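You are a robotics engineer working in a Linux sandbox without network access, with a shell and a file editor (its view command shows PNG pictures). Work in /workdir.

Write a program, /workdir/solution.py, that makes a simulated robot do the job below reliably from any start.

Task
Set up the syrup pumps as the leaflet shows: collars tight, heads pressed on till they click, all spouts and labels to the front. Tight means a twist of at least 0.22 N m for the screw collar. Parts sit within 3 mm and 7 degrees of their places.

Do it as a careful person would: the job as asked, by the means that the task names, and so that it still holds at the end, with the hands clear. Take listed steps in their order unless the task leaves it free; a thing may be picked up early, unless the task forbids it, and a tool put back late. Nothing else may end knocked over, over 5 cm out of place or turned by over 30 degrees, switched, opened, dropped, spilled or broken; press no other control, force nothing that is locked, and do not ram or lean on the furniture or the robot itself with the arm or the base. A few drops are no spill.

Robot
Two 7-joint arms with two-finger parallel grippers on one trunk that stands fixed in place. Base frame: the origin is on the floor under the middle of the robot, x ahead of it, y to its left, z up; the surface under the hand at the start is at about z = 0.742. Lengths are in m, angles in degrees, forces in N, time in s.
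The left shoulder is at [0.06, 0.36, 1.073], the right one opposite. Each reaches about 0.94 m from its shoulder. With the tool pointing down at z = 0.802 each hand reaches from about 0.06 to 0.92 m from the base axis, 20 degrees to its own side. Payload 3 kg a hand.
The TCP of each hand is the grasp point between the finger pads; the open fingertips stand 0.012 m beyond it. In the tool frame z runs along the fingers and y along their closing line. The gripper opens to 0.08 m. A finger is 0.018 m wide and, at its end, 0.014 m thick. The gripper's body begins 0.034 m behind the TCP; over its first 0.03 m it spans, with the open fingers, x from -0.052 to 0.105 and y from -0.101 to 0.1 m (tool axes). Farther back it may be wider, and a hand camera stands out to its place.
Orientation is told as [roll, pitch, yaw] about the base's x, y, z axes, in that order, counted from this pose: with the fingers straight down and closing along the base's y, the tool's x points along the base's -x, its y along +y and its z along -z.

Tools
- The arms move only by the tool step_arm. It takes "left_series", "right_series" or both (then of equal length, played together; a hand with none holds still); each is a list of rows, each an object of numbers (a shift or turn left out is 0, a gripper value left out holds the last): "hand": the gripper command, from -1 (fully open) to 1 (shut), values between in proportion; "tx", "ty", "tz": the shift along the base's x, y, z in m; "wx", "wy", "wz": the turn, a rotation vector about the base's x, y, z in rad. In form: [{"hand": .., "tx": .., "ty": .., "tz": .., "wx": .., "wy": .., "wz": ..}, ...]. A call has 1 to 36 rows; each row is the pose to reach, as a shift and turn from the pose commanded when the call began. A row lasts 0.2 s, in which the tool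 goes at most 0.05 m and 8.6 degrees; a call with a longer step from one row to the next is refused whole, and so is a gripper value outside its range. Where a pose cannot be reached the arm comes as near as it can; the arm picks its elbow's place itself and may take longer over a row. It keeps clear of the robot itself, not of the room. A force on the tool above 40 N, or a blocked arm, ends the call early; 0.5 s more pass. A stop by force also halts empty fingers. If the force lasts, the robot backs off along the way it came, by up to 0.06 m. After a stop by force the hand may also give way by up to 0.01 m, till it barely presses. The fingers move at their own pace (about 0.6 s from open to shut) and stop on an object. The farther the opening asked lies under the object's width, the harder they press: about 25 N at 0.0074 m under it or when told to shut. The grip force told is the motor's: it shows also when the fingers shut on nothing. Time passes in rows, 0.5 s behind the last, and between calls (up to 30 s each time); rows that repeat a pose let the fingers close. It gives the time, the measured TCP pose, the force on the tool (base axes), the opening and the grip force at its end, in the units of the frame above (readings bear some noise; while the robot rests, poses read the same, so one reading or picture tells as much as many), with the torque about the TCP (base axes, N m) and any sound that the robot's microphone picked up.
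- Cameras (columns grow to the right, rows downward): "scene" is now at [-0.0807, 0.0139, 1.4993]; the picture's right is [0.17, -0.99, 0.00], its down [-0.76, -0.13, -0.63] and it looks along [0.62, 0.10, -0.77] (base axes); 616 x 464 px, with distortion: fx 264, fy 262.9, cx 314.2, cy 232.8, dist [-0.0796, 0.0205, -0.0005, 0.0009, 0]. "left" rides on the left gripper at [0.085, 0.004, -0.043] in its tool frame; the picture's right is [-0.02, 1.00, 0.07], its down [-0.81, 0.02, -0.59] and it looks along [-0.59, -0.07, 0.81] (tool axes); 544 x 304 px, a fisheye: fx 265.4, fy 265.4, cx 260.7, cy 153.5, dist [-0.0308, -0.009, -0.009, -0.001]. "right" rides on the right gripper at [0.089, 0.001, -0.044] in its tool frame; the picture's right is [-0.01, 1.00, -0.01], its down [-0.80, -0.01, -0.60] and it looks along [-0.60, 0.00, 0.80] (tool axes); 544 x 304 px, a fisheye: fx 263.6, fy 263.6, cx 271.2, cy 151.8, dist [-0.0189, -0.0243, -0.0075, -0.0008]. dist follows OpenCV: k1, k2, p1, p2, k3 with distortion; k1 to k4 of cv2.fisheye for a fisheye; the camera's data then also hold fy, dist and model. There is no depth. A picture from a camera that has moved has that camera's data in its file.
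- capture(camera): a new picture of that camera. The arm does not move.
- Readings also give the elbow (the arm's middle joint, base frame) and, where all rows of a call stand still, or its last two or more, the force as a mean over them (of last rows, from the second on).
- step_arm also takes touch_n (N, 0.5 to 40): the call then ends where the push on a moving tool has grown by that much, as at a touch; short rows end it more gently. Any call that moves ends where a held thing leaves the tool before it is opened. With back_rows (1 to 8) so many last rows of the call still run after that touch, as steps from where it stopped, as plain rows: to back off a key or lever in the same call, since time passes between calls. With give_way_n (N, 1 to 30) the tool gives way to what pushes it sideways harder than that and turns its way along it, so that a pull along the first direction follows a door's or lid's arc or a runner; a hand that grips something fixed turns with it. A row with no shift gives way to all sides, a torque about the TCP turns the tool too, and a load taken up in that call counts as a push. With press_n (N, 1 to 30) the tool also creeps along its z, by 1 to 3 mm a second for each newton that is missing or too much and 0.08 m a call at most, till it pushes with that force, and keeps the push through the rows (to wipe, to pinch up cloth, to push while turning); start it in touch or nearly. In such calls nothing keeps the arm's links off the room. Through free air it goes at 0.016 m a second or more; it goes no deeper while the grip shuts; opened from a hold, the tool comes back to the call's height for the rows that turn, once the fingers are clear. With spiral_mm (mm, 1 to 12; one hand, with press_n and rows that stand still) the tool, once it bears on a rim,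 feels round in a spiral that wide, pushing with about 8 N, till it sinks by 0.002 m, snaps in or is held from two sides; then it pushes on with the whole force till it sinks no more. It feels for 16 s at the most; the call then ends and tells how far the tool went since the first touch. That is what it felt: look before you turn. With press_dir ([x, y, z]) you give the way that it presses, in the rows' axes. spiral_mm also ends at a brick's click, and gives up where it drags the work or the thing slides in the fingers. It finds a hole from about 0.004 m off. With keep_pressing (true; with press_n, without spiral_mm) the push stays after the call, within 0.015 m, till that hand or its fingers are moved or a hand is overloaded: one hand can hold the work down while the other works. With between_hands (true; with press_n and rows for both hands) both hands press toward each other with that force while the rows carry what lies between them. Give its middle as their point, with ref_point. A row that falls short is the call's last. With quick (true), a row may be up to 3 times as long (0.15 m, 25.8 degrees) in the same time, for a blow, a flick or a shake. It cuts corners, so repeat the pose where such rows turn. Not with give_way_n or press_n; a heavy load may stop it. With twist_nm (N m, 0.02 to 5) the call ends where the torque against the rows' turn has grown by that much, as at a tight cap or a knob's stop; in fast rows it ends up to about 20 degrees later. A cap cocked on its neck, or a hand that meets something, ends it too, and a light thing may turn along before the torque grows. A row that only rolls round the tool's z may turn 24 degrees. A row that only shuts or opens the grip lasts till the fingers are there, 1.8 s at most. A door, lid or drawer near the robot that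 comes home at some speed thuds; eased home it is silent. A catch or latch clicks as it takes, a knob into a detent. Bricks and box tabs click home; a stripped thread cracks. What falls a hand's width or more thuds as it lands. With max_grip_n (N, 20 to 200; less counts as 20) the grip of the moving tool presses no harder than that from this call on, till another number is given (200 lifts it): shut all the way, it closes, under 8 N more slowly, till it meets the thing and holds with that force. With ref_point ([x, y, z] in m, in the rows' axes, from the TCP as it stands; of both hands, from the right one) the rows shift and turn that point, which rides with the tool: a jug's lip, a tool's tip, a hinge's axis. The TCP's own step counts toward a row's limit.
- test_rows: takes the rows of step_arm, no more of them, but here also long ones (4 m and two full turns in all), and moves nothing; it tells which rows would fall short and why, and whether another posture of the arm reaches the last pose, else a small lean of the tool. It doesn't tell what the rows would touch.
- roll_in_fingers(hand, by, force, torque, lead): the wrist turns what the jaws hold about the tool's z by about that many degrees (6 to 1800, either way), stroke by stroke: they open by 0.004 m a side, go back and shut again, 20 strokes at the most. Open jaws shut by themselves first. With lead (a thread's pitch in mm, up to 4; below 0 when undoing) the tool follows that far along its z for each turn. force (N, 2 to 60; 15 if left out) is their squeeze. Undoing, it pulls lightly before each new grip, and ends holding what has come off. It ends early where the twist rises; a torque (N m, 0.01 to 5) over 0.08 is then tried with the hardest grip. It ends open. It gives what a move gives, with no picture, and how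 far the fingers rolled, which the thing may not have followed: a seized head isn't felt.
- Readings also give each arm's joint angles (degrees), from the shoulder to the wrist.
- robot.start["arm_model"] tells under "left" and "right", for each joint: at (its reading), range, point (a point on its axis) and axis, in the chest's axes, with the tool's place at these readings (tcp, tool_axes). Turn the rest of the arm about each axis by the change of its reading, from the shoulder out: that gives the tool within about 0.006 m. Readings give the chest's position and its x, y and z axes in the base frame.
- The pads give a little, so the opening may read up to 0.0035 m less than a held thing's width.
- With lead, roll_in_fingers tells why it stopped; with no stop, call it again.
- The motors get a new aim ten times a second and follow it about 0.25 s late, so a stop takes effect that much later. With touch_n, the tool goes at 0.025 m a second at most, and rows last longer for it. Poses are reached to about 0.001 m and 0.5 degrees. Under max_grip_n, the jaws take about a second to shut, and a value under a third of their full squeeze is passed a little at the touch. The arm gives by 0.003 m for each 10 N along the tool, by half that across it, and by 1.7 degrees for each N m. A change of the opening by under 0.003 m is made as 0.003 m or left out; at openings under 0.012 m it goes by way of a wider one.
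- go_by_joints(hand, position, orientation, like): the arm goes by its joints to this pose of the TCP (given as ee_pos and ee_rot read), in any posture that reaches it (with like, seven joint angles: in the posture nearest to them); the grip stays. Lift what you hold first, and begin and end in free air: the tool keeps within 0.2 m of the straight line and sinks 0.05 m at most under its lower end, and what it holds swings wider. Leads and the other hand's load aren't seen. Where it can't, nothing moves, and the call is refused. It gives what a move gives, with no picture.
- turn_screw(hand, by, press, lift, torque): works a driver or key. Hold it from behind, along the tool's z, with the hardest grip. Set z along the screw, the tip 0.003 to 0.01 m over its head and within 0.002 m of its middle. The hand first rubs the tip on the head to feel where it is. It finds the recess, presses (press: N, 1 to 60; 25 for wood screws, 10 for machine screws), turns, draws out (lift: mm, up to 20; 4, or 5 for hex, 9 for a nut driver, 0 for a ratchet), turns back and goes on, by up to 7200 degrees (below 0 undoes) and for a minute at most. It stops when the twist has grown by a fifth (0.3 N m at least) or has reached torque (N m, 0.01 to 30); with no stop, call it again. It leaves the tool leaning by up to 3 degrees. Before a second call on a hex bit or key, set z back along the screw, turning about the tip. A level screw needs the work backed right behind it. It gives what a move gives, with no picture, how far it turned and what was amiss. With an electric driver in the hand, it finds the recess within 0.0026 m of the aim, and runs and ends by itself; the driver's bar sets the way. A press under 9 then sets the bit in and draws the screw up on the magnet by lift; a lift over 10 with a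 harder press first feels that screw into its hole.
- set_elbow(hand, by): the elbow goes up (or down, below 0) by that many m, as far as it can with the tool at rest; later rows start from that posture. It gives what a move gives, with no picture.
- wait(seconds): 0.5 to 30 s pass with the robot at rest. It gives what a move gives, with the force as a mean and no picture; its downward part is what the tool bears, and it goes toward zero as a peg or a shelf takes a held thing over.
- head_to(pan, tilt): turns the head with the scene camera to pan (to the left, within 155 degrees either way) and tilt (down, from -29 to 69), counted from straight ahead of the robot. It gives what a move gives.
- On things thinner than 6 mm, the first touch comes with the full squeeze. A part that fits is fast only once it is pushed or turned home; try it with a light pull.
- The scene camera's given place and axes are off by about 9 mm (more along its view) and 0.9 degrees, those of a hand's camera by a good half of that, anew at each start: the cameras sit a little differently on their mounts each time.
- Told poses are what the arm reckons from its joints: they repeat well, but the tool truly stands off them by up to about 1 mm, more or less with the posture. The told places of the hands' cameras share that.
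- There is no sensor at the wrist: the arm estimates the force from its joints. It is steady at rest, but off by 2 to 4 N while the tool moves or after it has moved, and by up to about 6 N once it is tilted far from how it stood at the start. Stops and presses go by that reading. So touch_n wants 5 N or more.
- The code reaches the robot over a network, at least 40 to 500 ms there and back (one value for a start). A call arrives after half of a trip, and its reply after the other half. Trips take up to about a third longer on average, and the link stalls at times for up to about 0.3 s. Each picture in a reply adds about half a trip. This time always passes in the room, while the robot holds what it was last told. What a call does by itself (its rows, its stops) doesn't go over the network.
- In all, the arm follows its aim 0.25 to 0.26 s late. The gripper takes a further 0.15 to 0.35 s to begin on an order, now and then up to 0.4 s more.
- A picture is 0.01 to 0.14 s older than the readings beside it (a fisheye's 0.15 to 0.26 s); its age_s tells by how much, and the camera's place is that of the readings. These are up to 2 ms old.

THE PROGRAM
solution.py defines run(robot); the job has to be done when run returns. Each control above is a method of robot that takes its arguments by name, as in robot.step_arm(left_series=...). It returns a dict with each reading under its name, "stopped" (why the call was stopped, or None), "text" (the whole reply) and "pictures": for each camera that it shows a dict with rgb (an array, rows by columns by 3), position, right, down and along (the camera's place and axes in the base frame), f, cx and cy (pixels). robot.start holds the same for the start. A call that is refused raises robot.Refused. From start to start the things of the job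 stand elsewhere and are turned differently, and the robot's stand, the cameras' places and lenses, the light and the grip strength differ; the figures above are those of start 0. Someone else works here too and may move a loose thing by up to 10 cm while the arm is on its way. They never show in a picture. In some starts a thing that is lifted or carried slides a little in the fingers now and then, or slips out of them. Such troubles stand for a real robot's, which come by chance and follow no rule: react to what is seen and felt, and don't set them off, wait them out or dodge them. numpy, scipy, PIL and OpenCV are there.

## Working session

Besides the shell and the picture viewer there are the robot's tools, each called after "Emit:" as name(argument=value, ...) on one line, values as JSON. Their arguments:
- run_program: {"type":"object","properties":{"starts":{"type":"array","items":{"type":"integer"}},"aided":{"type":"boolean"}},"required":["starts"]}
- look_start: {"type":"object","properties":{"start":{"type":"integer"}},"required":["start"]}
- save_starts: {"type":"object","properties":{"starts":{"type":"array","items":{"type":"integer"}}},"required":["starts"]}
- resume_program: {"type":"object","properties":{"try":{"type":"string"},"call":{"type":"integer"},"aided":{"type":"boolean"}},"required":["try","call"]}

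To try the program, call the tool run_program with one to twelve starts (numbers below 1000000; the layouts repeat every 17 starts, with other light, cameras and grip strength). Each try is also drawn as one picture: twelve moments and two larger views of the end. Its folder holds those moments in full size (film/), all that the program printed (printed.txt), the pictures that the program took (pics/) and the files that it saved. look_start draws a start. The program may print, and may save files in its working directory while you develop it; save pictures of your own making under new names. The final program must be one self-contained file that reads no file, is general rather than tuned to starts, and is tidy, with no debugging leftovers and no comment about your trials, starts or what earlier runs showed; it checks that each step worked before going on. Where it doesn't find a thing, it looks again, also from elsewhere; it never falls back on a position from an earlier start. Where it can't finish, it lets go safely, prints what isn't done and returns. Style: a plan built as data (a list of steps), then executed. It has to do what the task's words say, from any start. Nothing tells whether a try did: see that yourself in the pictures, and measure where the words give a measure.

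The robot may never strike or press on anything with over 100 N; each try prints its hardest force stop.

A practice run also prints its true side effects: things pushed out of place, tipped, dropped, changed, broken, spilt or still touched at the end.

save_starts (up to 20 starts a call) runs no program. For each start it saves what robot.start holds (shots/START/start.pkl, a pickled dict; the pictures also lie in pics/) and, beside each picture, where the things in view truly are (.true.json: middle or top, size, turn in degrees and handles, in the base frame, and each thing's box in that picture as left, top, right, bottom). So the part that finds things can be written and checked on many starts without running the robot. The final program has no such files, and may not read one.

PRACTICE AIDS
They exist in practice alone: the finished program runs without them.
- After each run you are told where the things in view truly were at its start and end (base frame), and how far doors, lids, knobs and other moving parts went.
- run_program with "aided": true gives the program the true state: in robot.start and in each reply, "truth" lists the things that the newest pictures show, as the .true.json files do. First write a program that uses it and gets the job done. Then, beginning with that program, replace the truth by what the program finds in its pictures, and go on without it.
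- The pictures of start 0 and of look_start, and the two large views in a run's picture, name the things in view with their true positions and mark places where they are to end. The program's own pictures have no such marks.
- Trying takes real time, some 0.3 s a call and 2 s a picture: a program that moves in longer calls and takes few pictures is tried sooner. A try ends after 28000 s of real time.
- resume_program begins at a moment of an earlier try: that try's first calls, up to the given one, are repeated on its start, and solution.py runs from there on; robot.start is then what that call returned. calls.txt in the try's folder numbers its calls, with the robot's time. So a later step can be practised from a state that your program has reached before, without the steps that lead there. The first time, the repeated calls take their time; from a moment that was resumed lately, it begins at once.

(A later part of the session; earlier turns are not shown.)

```bash
cd /workdir && wc -l src/* dev/* && cat dev/build.sh && cat src/00_geometry* src/10_models*
```

```text
   190 src/00_geometry.py
    91 src/10_models.py
    84 src/20_camera.py
    56 src/25_colour.py
   150 src/30_fit.py
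    67 src/35_search.py
   169 src/40_world.py
   162 src/50_arm.py
    43 dev/ba0.py
    44 dev/base0.py
     3 dev/build.sh
    20 dev/cam0.py
    26 dev/exp1.py
     8 dev/exp2.py
    14 dev/exp3.py
     5 dev/exp4.py
    28 dev/exp_base.py
   969 dev/lib.py
    14 dev/mont.py
    23 dev/ortho.py
     4 dev/par.sh
    27 dev/survey1.py
    78 dev/tools.py
  2275 total
#!/bin/bash
# build.sh [extra files appended]  -> solution.py ; lib.py = sources only
cd /workdir; cat src/*.py > dev/lib.py; cat src/*.py "$@" > solution.py; python3 -m py_compile solution.py
"""Sets up the syrup station: trough, name plates, bottles, pump stems, screw collars and pump heads.

Every part has a small solid model. The models are found in the pictures by colour and fitted to the edges;
the same fit calibrates the hand cameras. Grasps are chosen against these models, and each part is looked at
before it is taken, in the fingers, and after it is let go.

Poses are 4 x 4 matrices in the base frame. Lengths are in m, but models are drawn in mm. Angles are in degrees.
"""
import itertools
from dataclasses import dataclass, field, replace
from functools import cached_property, lru_cache

import cv2
import numpy as np
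from scipy import ndimage
from scipy.spatial import ConvexHull
from scipy.spatial.transform import Rotation

MM = 0.001
X, Y, Z = np.eye(3)
SIDES = ("left", "right")
FLAVOURS = ("maple", "berry", "honey")


class Trouble(Exception):
    """A move or a check did not go as planned; the step looks again and retries."""


# ---------------------------------------------------------------------------------------------- geometry

def pose(rotation=None, position=(0.0, 0.0, 0.0)):
    matrix = np.eye(4)
    if rotation is not None:
        matrix[:3, :3] = rotation
    matrix[:3, 3] = position
    return matrix


def shift(vector):
    return pose(None, vector)


def turn(axis, degrees):
    return pose(Rotation.from_rotvec(np.radians(degrees) * np.asarray(axis, float)).as_matrix())


def inverse(matrix):
    return pose(matrix[:3, :3].T, -matrix[:3, :3].T @ matrix[:3, 3])


def apply(matrix, points):
    return np.asarray(points) @ matrix[:3, :3].T + matrix[:3, 3]


def unit(vectors):
    return vectors / np.maximum(np.linalg.norm(vectors, axis=-1, keepdims=True), 1e-12)


def nudged(matrix, twist):
    """The pose shifted by twist[:3] and turned about its own origin by the rotation vector twist[3:]."""
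    return pose(Rotation.from_rotvec(twist[3:]).as_matrix() @ matrix[:3, :3], matrix[:3, 3] + twist[:3])


def twist_between(first, second):
    """The twist that nudges the first pose onto the second."""
    return np.r_[second[:3, 3] - first[:3, 3], Rotation.from_matrix(second[:3, :3] @ first[:3, :3].T).as_rotvec()]


def gap_between(first, second):
    """Distance and angle between two poses."""
    twist = twist_between(first, second)
    return np.linalg.norm(twist[:3]), np.degrees(np.linalg.norm(twist[3:]))


def angle_between(first, second):
    return float(np.degrees(np.arccos(np.clip(unit(first) @ unit(second), -1.0, 1.0))))


def swing(first, second):
    """The shortest turn that takes one direction to another."""
    axis = np.cross(first, second)
    if np.linalg.norm(axis) < 1e-9:
        axis = np.cross(first, np.eye(3)[np.argmin(np.abs(first))])
    return turn(unit(axis), angle_between(first, second))


def heading(vector):
    return float(np.degrees(np.arctan2(vector[1], vector[0])))


class Shape:
    """A union of convex pieces, with points along its edges and points on its surface."""

    def __init__(self, pieces, spacing=3.0):
        pieces = [np.asarray(piece, float) * MM for piece in pieces]
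        hulls = [ConvexHull(piece) for piece in pieces]
        faces = [np.unique(hull.equations.round(7) + 0.0, axis=0) for hull in hulls]
        self.pieces, self.corners = pieces, np.vstack(pieces)
        self.low, self.high = self.corners.min(0), self.corners.max(0)
        self.middle = (self.low + self.high) / 2
        self.radius = np.linalg.norm(self.corners - self.middle, axis=1).max()
        self.planes = np.vstack(faces).astype(np.float32)
        self.starts = np.cumsum([0] + [len(planes) for planes in faces[:-1]])
        edges = np.vstack([self._edge_samples(hull, spacing * MM) for hull in hulls])
        edges = edges[self.distance(edges[:, 0] + 0.2 * MM * unit(edges[:, 2] + edges[:, 3])) > 0]
        self.edge_points, self.edge_directions, self.edge_normals = edges[:, 0], edges[:, 1], edges[:, 2:]
        skin = np.vstack([self._face_samples(*both, max(spacing, 3.0) * MM) for both in zip(pieces, faces)])
        skin = skin[self.distance(skin[:, 0] + 0.2 * MM * skin[:, 1]) > 0]
        self.skin, self.skin_normals = skin[:, 0], skin[:, 1]
        cloud = np.vstack([self.edge_points, self.skin])
        self.cloud = cloud[np.unique(np.round(cloud / (spacing * MM)), axis=0, return_index=True)[1]]

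    @staticmethod
    def _edge_samples(hull, spacing):
        """Rows of point, direction and the normals of the two faces that meet there."""
        edges = {}
        for face, (corners, neighbours) in enumerate(zip(hull.simplices, hull.neighbors)):
            for opposite, other in enumerate(neighbours):
                normals = hull.equations[[face, other], :3]
                if normals[0] @ normals[1] < 0.9999:
                    edges[tuple(sorted(np.delete(corners, opposite)))] = normals
        rows = []
        for ends, normals in sorted(edges.items()):
            start, end = hull.points[list(ends)]
            count = max(1, int(np.linalg.norm(end - start) / spacing + 0.37))
            direction = unit(end - start)
            rows += [[start + (end - start) * (i + 0.5) / count, direction, *normals] for i in range(count)]
        return np.array(rows)

    @staticmethod
    def _face_samples(corners, planes, spacing):
        """Rows of point and normal."""
        rows = []
        for plane in planes:
            own = corners[np.abs(corners @ plane[:3] + plane[3]) < 1e-6]
            middle = own.mean(0)
            axes = np.linalg.svd(own - middle)[2][:2]
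            counts = (np.abs((own - middle) @ axes.T).max(0) / spacing).astype(int)
            grid = np.stack(np.meshgrid(*[np.arange(-n, n + 1) for n in counts]), -1).reshape(-1, 2)
            points = middle + spacing * grid @ axes
            points = points[(points @ planes[:, :3].T + planes[:, 3]).max(1) < 1e-6]
            rows.append(np.stack([points, np.broadcast_to(plane[:3], points.shape)], 1))
        return np.vstack(rows)

    def distance(self, points):
        """A lower bound on the distance of each point from the shape, negative inside."""
        heights = self.planes[:, :3] @ points.T.astype(np.float32) + self.planes[:, 3:]
        return np.min([piece.max(0) for piece in np.split(heights, self.starts[1:])], axis=0)

    def entry(self, eye, points, margin=0.0):
        """Where each ray from the eye enters the shape, as a share of the way to its point (inf: nowhere)."""
        room = (margin - self.planes[:, :3] @ eye - self.planes[:, 3]).astype(np.float32)[:, None]
        speed = self.planes[:, :3] @ (points - eye).T.astype(np.float32)
        share = room / np.where(np.abs(speed) < 1e-9, np.float32(1e-9), speed)
        enters = np.split(np.where(speed <= -1e-9, share, np.float32(0)), self.starts[1:])
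        leaves = np.split(np.where(speed > -1e-9, share, np.float32(np.inf)), self.starts[1:])
        enter, leave = np.array([e.max(0) for e in enters]), np.array([e.min(0) for e in leaves])
        return np.where(enter < leave, enter, np.inf).min(0)


def box(x, y, z):
    """Corners of a box; each argument is a half width or a (low, high) pair."""
    return np.array(list(itertools.product(*[(-v, v) if np.isscalar(v) else v for v in (x, y, z)])), float)


def lathe(*rings, sides=24):
    """A solid of revolution about z from (radius, height) pairs."""
    angles = np.arange(sides) * 2 * np.pi / sides
    return np.array([[r * np.cos(a), r * np.sin(a), z] for r, z in rings for a in angles])


def rounded_square(*rings):
    """A solid from level squares with round corners, given as (half width, corner radius, height)."""
    arc = np.radians([0, 30, 60, 90])
    return np.array([[sx * (half - r + r * np.cos(a)), sy * (half - r + r * np.sin(a)), z]
                     for half, r, z in rings for sx in (-1, 1) for sy in (-1, 1) for a in arc])


def rod(start, end, radius):
    along = np.subtract(end, start, dtype=float)
    return apply(shift(start) @ swing(Z, along), lathe((radius, 0), (radius, np.linalg.norm(along)), sides=12))


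def walls(x, y, half_x, half_y, thickness, heights):
    """Four walls round a rectangle with these outer half widths."""
    long = [box((s * half_x, s * (half_x - thickness)), half_y, heights) for s in (-1, 1)]
    short = [box(half_x, (s * half_y, s * (half_y - thickness)), heights) for s in (-1, 1)]
    return [wall + (x, y, 0) for wall in long + short]


# ---------------------------------------------------------------------------------------------- models
# Each part is drawn as it sits in the finished station: its foot at z = 0 and its front toward -x.

BAY_PITCH, FLOOR = 83.7, 5.1
POCKET_X, SLOT_X, TRAY_X = 42.4, -9.1, -50.8
POCKET_TOP, SLOT_TOP, TRAY_TOP = 37.6, 18.3, 10.1
BAYS = (BAY_PITCH, 0.0, -BAY_PITCH)
STAND_PITCH, STAND_FOOT, HOLDER_FOOT = 58.5, 6.3, 5.0
COLOURS = {"rack": "metal", "leaflet": "metal", "leaflet foot": "metal", "stand": "wood", "holder": "wood",
           "board": "wood", "bottle": "vivid", "plate": "vivid", "stem": "white", "trough": "dark",
           "collar": "dark", "head": "dark"}


@lru_cache(None)
def shape_of(kind):
    if kind == "rack":
        pieces = [box(82.7, 140.7, (0, FLOOR)), *walls(TRAY_X, 0, 31, 115.8, 3.5, (FLOOR, TRAY_TOP))]
        for y in BAYS:
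            pieces += walls(POCKET_X, y, 33.4, 33.4, 2.75, (FLOOR, POCKET_TOP))
            pieces += walls(SLOT_X, y, 6.5, 30, 2.4, (FLOOR, SLOT_TOP))
        return Shape(pieces, 5.0)
    return Shape(*{
        "trough": ([box(25.9, 109.5, (0, 3)), *walls(0, 0, 25.9, 109.5, 3, (0, 18))], 4.0),
        "plate": ([box(2.6, 25.8, (0, 37.2))], 2.0),
        "bottle": ([rounded_square((26, 5, 0), (28, 6.3, 3), (28, 6.3, 92), (25.6, 6.3, 97), (16.5, 16, 103)),
                    lathe((16.1, 100), (16.1, 119.5))], 4.0),
        "stem": ([lathe((3, 0), (3, 66), sides=12), lathe((3, 63.5), (11, 77), (11, 109)),
                  lathe((15.9, 108.5), (15.9, 111.4)), lathe((7.3, 111), (7.3, 143.5)),
                  lathe((3, 143), (3, 152), (2.3, 155), sides=12)], 2.5),
        "collar": ([lathe((21.8, 0), (21.8, 19), (20.7, 20.6), sides=40)], 3.0),
        "head": ([lathe((11, 0), (11, 21)), lathe((15.3, 19.3), (16.5, 20.5), (16.5, 25.2), (15.3, 26.3), sides=32),
                  rod((0, 0, 19.7), (-70, 0, 17.2), 3.7), rod((-68.5, 0, 17.7), (-77.3, 0, 9), 3.7)], 2.5),
        "leaflet": ([[(x, y, z) for x, z in ((0, 0), (144, 265), (170, 0)) for y in (-210, 210)]], 12.0),
        "leaflet foot": ([box((0, 40), 210, (0, 6))], 8.0),
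        "stand": ([box(41.3, 94, (0, 5)), box(25, (84, 94), (5, 110)), box(25, (-94, -84), (5, 110)),
                   box(25, 94, (109, 115))], 6.0),
        "holder": ([box(20.4, 114.6, (0, 5)), box((3.6, 20.4), 114.6, (0, 17)),
                    box((-20.4, -3.6), 114.6, (0, 17))], 5.0),
        "board": ([box(30.6, 79, (0, 12.5))], 5.0),
    }[kind])


def finger_pieces(half):
    """Both fingers in the tool frame at this half opening."""
    pad = box(9, (half, half + 15), (-6, 12))
    shank = np.vstack([box(9, (half + 8, half + 15), (-6, -5)), box(10.5, (half + 16, half + 27), (-24, -23))])
    root = box(10.5, (half + 9, half + 27), (-36, -22))
    return [piece * (1, side, 1) for piece in (pad, shank, root) for side in (-1, 1)]


@lru_cache(None)
def finger_shape(opening_mm):
    return Shape(finger_pieces(opening_mm / 2), 10.0)


@dataclass(eq=False)
class Body:
    """A shape at a place. colour names the colour map that shows it, if there is one."""
    kind: str
    shape: Shape
    pose: np.ndarray
    scale: float = 1.0
    colour: str = None
    flavour: str = None

    def to_base(self, points):
        return apply(self.pose, self.scale * np.asarray(points))

    def to_model(self, points):
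        return apply(inverse(self.pose), points) / self.scale

    def at(self, new_pose):
        return replace(self, pose=new_pose)

    @property
    def middle(self):
        return self.to_base(self.shape.middle)

    def distance(self, points):
        return self.scale * self.shape.distance(self.to_model(points))

    def entry(self, eye, points, margin=0.0):
        """As Shape.entry, in the base frame."""
        shares = np.full(len(points), np.inf)
        miss = np.linalg.norm(np.cross(unit(points - eye), self.middle - eye), axis=1)
        near = miss < self.scale * self.shape.radius + 2 * margin
        if near.any():
            shares[near] = self.shape.entry(self.to_model(eye), self.to_model(points[near]), margin)
        return shares
```

```bash
cd /workdir && cat src/20_camera* src/25_colour* src/30_fit*
```

```text
# ---------------------------------------------------------------------------------------------- cameras

GAMMA = 2.2


@dataclass(eq=False)
class Mount:
    """How a camera truly sits, counted from the place that the robot tells for it."""
    error: np.ndarray = field(default_factory=pose)
    known: bool = False
    table_tint: np.ndarray = None


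class View:
    """One picture of a hand's fisheye camera."""

    def __init__(self, picture, mount, tool, opening):
        axes = np.column_stack([picture["right"], picture["down"], picture["along"]])
        self.told = pose(Rotation.from_matrix(axes).as_matrix(), picture["position"])
        self.mount = mount
        self.wobble = np.zeros(6)
        self.focal = np.array([picture["f"], picture["fy"]])
        self.centre = np.array([picture["cx"], picture["cy"]])
        self.distortion = picture["dist"]
        self.light = cv2.GaussianBlur(np.asarray(picture["rgb"], np.float32) ** GAMMA, (0, 0), 0.7)
        self.image = self.light ** (1 / GAMMA)
        self.size = np.array(self.image.shape[1::-1])
        self.fingers = Body("fingers", finger_shape(round(opening / MM)), tool)

    @property
    def pose(self):
        return nudged(self.told @ self.mount.error, self.wobble)

    @property
    def eye(self):
        return self.pose[:3, 3]

    @cached_property
    def colours(self):
        return colour_maps(self)

    def project(self, points):
        """Pixels of the points, and whether each lies in the picture."""
        local = apply(inverse(self.pose), points)
        k = self.distortion
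        aside = np.maximum(np.hypot(local[..., 0], local[..., 1]), 1e-9)
        angle = np.arctan2(aside, local[..., 2])
        square = angle ** 2
        bent = angle * (1 + square * (k[0] + square * (k[1] + square * (k[2] + square * k[3]))))
        pixels = local[..., :2] * (bent / aside)[..., None] * self.focal + self.centre
        return pixels, (angle < 1.0) & ((pixels > 3) & (pixels < self.size - 4)).all(-1)

    def sample(self, image, pixels):
        flat = np.clip(pixels, -9, 9999).reshape(-1, 2).astype(np.float32)
        grid = np.resize(flat, (len(flat) // 256 + 1, 256, 2))
        values = cv2.remap(image, grid, None, cv2.INTER_LINEAR, borderMode=cv2.BORDER_REPLICATE)
        return values.reshape(-1, *image.shape[2:])[:len(flat)].reshape(pixels.shape[:-1] + image.shape[2:])

    def unhidden(self, points, bodies, margin=1.0 * MM):
        """Which points lie in the picture with neither the fingers nor one of the bodies in front of them."""
        eye = self.eye
        free = self.project(points)[1]
        blockers = [(body, margin) for body in bodies]
        if self.fingers is not None:
            blockers.append((self.fingers, 1.5 * MM if self.mount.known else 8 * MM))
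        for body, room in blockers:
            free[free] = body.entry(eye, points[free], room) > 1
        return free

    def depth_map(self, bodies, colour):
        """For each pixel, how far off it can show something new of this colour, given the fingers and the bodies."""
        depth = np.full(self.image.shape[:2], 9.0, np.float32)
        pieces = [(0 if colour in LOOKS_LIKE.get(body.kind, [body.colour]) else
                   np.linalg.norm(piece - self.eye, axis=1).max(), piece)
                  for body in [*bodies, self.fingers] for piece in map(body.to_base, body.shape.pieces)]
        for distance, piece in sorted(pieces, key=lambda entry: -entry[0]):
            pixels, inside = self.project(piece)
            if inside.any():
                cv2.fillConvexPoly(depth, cv2.convexHull(pixels.round().astype(np.int32)), float(distance))
        return cv2.erode(depth, np.ones((5, 5) if self.mount.known else (31, 31)))


LOOKS_LIKE = {"rack": ("white", "metal"), "leaflet": ("white", "metal", "wood", "dark")}


def colour_logs(rgb):
    """Redness, yellowness and brightness; a camera's cast and the light only add to these."""
    logs = np.log(rgb + 6)
    return np.stack([logs[..., 0] - logs[..., 1], logs[..., 1] - logs[..., 2], logs.max(-1)], -1)


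def rises(values, low, high):
    """0 at low, 1 at high."""
    return np.clip((values - low) / (high - low), 0, 1)


def learn_table_tint(views, height):
    """Notes on each mount how its camera shows the table top, which covers most of the work area."""
    area = np.stack(np.meshgrid(np.linspace(0.45, 0.85, 40), np.linspace(-0.4, 0.6, 100), [height]), -1).reshape(-1, 3)
    for mount in {view.mount for view in views}:
        samples = [view.sample(view.image, pixels[inside])
                   for view in views if view.mount is mount for pixels, inside in [view.project(area)]]
        logs = colour_logs(np.vstack(samples))
        mount.table_tint = np.median(logs, axis=0)
        for reach in (0.1, 0.05):
            alike = np.linalg.norm((logs - mount.table_tint)[:, :2], axis=1) < reach
            mount.table_tint = np.median(logs[alike], axis=0)


def table_mask(logs):
    """The even stretches of a picture that have the table's colour somewhere; sheen and soft shadows belong to them."""
    smooth = cv2.GaussianBlur(logs * np.float32([2, 2, 1]), (0, 0), 1.0)
    slope = np.sqrt(sum(np.square(change).sum(-1) for change in np.gradient(smooth, axis=(0, 1))))
    tint = np.linalg.norm(smooth[..., :2], axis=-1) / 2
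    stretches = ndimage.label(ndimage.binary_opening((slope < 0.028) & (tint < 0.2), np.ones((3, 3))))[0]
    share = np.bincount(stretches.ravel(), ((tint < 0.05) & (logs[..., 2] > -0.6)).ravel()) / np.bincount(stretches.ravel())
    return (share > 0.2)[stretches] & (stretches > 0)


def colour_maps(view):
    """For each material, how much every pixel looks like it (0 to 1). Colours count from the table's."""
    logs = (colour_logs(view.image) - view.mount.table_tint).astype(np.float32)
    table = table_mask(logs)
    red, yellow, light = np.moveaxis(logs, -1, 0)
    if table.mean() > 0.03:
        light = light - np.percentile(light[table], 60).astype(np.float32)
    warm = red + yellow
    saturation = np.maximum(warm, red + 0.1) - 0.2
    chroma = np.exp(light) * (1 - np.exp(-saturation))
    tinted = rises(warm, 0.04, 0.13)
    vivid = rises(saturation - 0.5 * light, 0.45, 0.8) * rises(chroma, 0.15, 0.3)
    wood = (1 - vivid) * rises(saturation, 0.14, 0.3) * rises(light, -0.7, -0.3)
    bright = (1 - vivid) * rises(light + 0.55 * tinted, 0.15, 0.55)
    maps = {"vivid": vivid, "wood": wood, "white": bright * rises(saturation, 0.45, 0.2),
            "metal": bright * rises(saturation, 0.6, 0.25),
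            "dark": rises(chroma, 0.36, 0.2) * rises(light - tinted, -0.65, -1.3)}
    for name in ("wood", "white"):
        maps[name] = cv2.morphologyEx(maps[name], cv2.MORPH_OPEN, np.ones((3, 3)))
    return {"table": table.astype(np.float32), **{name: likeness * ~table for name, likeness in maps.items()}}

# ---------------------------------------------------------------------------------------------- edge fitting

@dataclass
class Edges:
    """Points on a body's edges as one picture shows them."""
    points: np.ndarray      # in the base frame
    pixels: np.ndarray
    normals: np.ndarray     # across the edge in the picture, outward on an outline
    gains: np.ndarray       # pixels along the normal for each m that the point moves
    outline: np.ndarray     # whether the body ends here


def visible_edges(body, view, others, inner=False, limit=260):
    """Points on the body's outline and, if asked, on its inner edges."""
    shape, eye = body.shape, view.eye
    sight = body.to_model(eye) - shape.edge_points
    facing = np.einsum("nij,nj->ni", shape.edge_normals, sight) > 0
    sharp = np.einsum("ni,ni->n", shape.edge_normals[:, 0], shape.edge_normals[:, 1]) < 0.5
    rim = facing[:, 0] != facing[:, 1]
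    chosen = np.flatnonzero(rim | (sharp & facing[:, 0] & inner))
    outward = unit(shape.edge_normals[chosen].sum(1)) @ body.pose[:3, :3].T
    points = body.to_base(shape.edge_points[chosen])
    across = unit(np.cross(shape.edge_directions[chosen] @ body.pose[:3, :3].T, points - eye))
    across *= np.where(np.einsum("ni,ni->n", across, outward) < 0, -1, 1)[:, None]
    probes = points + 0.4 * MM * np.where(rim[chosen, None], across, outward)
    own = body.entry(eye, probes)
    keep = np.flatnonzero(own > 1 if inner else np.isinf(own))
    keep = keep[view.unhidden(probes[keep] + 1.5 * MM * unit(eye - probes[keep]), others, 0.5 * MM)]
    keep = keep[::len(keep) // (limit * (3 if inner else 1)) + 1]
    points, across = points[keep], across[keep]
    pixels = view.project(points)[0]
    slopes = (view.project(points[:, None] + 0.1 * MM * np.eye(3))[0] - pixels[:, None]) / (0.1 * MM)
    along = np.einsum("nij,ni->nj", slopes, np.cross(across, points - eye))
    normals = unit(along[:, ::-1] * (1, -1))
    normals *= np.where(np.einsum("nij,ni,nj->n", slopes, across, normals) < 0, -1, 1)[:, None]
    return Edges(points, pixels, normals, np.einsum("nij,nj->ni", slopes, normals), np.isinf(own[keep]))


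def match_edges(body, view, edges, reach):
    """How many pixels along its normal each edge lies in the picture, and how clear it is there (0 to 1)."""
    steps = np.arange(-reach - 2.0, reach + 2.1, 0.5)
    line = edges.pixels[:, None] + steps[:, None] * edges.normals[:, None]
    aside = 1.5 * (edges.normals[:, ::-1] * (1, -1))[:, None]
    profile = sum(view.sample(view.light, line + side * aside) for side in (-1, 0, 1)) / 3
    change = np.linalg.norm(profile[:, 4:-2] - profile[:, 2:-4], axis=-1)
    before, peak, after = change[:, :-2], change[:, 1:-1], change[:, 2:]
    logs = np.log(profile ** (1 / GAMMA) + 25)
    contrast = np.linalg.norm(logs[:, 6:-2] - logs[:, 2:-6], axis=-1)
    own = view.sample(view.colours[body.colour] - view.colours["table"], line)
    if body.colour == "dark":
        own = 0.3 * own - logs @ (-1, 0.7, 2)
    right_way = np.where(edges.outline[:, None], np.clip(0.4 + 1.2 * (own[:, :-8] - own[:, 8:]), 0.1, 1), 1)
    merit = ((peak >= before) & (peak > after)) * right_way * contrast ** 2 / (contrast ** 2 + 0.09 ** 2)
    offsets = steps[4:-4]
    best = np.argmax(merit ** 2 * contrast ** 0.3 * np.exp(-(offsets / reach) ** 2), axis=1)
    at = np.arange(len(best)), best
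    bend = np.minimum(before[at] - 2 * peak[at] + after[at], -1e-6)
    return offsets[best] + np.clip(0.25 * (before[at] - after[at]) / bend, -0.5, 0.5), merit[at]


def edge_equations(body, view, others, reach):
    """Edges, their offsets in the picture, and robust weights."""
    inner = body.kind in ("rack", "trough") and reach <= 3
    edges = visible_edges(body, view, [other for other in others if other is not body], inner)
    offsets, merit = match_edges(body, view, edges, reach)
    return edges, offsets, merit / (1 + (offsets / (0.3 * reach)) ** 2)


def motion_rows(edges, pivot):
    """How each edge offset answers to a twist about the pivot."""
    return np.hstack([edges.gains, np.cross(edges.points - pivot, edges.gains)])


def fit(body, views, others, slack, reaches=(8, 6, 4, 3, 2, 2)):
    """Moves the body onto its edges in the views; slack is how far each part of a twist may be expected to go.

    Returns the share of its visible edges that the pictures confirm."""
    start = body.pose
    stiffness = np.diag(1 / np.square(slack)) if np.ndim(slack) == 1 else np.linalg.inv(slack)
    confirmed = 0.0
    for reach in reaches:
        normal, pull = stiffness.copy(), stiffness @ twist_between(body.pose, start)
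        seen = confirmed = 0.0
        for view in views:
            edges, offsets, weights = edge_equations(body, view, others, reach)
            rows = motion_rows(edges, body.pose[:3, 3])
            normal += EDGE_TRUST * rows.T @ (rows * weights[:, None])
            pull += EDGE_TRUST * rows.T @ (offsets * weights)
            seen, confirmed = seen + len(weights), confirmed + weights.sum()
        body.pose = nudged(body.pose, np.linalg.solve(normal, pull))
        confirmed /= max(seen, 12)
    return confirmed


def settle(body, views, others):
    """As fit, for a thing at rest: it keeps its height and tilt unless the edges clearly ask for others."""
    reaches = (20, 20, 14, 14, 10) * (body.kind in ("rack", "stand", "board", "holder")) + (10, 8, 6, 4, 3, 2, 2)
    level = fit(body, views, others, LEVEL_SLACK, reaches)
    tipped = body.at(body.pose)
    free = fit(tipped, views, others, FREE_SLACK)
    if free > level + 0.08:
        body.pose = tipped.pose
        return free
    return level


def calibrate(world, views, bodies, reaches):
    """Fits the bodies' places, the kit's scale, the table's height and the cameras' mounts to all views at once."""
    mounts = list({id(view.mount): view.mount for view in views}.values())
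    column = {id(thing): 2 + 6 * i for i, thing in enumerate([*mounts, *views, *bodies])}
    size = 2 + 6 * len(column)

    def block(thing):
        return column[id(thing)] + np.arange(6)

    for reach in reaches:
        normal, pull = np.zeros((size, size)), np.zeros(size)
        normal[[0, 1], [0, 1]] = 1 / np.square([0.03, world.table_slack])
        priors = [(m, MOUNT_SLACK, twist_between(m.error, pose())) for m in mounts]
        priors += [(view, WOBBLE_SLACK, -view.wobble) for view in views]
        priors += [(body, LEVEL_SLACK, np.zeros(6)) for body in bodies]
        for thing, slack, wish in priors:
            normal[block(thing), block(thing)] += 1 / slack ** 2
            pull[block(thing)] += wish / slack ** 2
        for view, body in itertools.product(views, bodies):
            edges, offsets, weights = edge_equations(body, view, world.bodies(), reach)
            camera = -motion_rows(edges, view.eye)
            growth = np.einsum("ni,ni->n", edges.gains, edges.points - (*body.pose[:2, 3], world.table))
            rows = np.column_stack([growth, edges.gains[:, 2], camera @ np.kron(np.eye(2), view.told[:3, :3]),
                                    camera, motion_rows(edges, body.pose[:3, 3])])
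            where = np.r_[0, 1, block(view.mount), block(view), block(body)]
            normal[np.ix_(where, where)] += EDGE_TRUST * rows.T @ (rows * weights[:, None])
            pull[where] += EDGE_TRUST * rows.T @ (offsets * weights)
        step = np.linalg.solve(normal, pull)
        world.resize(1 + step[0], step[1])
        for mount in mounts:
            mount.error = nudged(mount.error, step[block(mount)])
        for view in views:
            view.wobble = view.wobble + step[block(view)]
        for body in bodies:
            body.pose = nudged(body.pose, step[block(body)] * (1, 1, 0, 0, 0, 1))


EDGE_TRUST = 0.25
MOUNT_SLACK = np.array([4 * MM] * 3 + [0.008] * 3)
WOBBLE_SLACK = np.array([0.3 * MM] * 3 + [0.0008] * 3)
LEVEL_SLACK = np.array([10 * MM, 10 * MM, 0.01 * MM, 1e-4, 1e-4, 0.3])
FREE_SLACK = np.array([10 * MM, 10 * MM, 3 * MM, 0.15, 0.15, 0.3])
```

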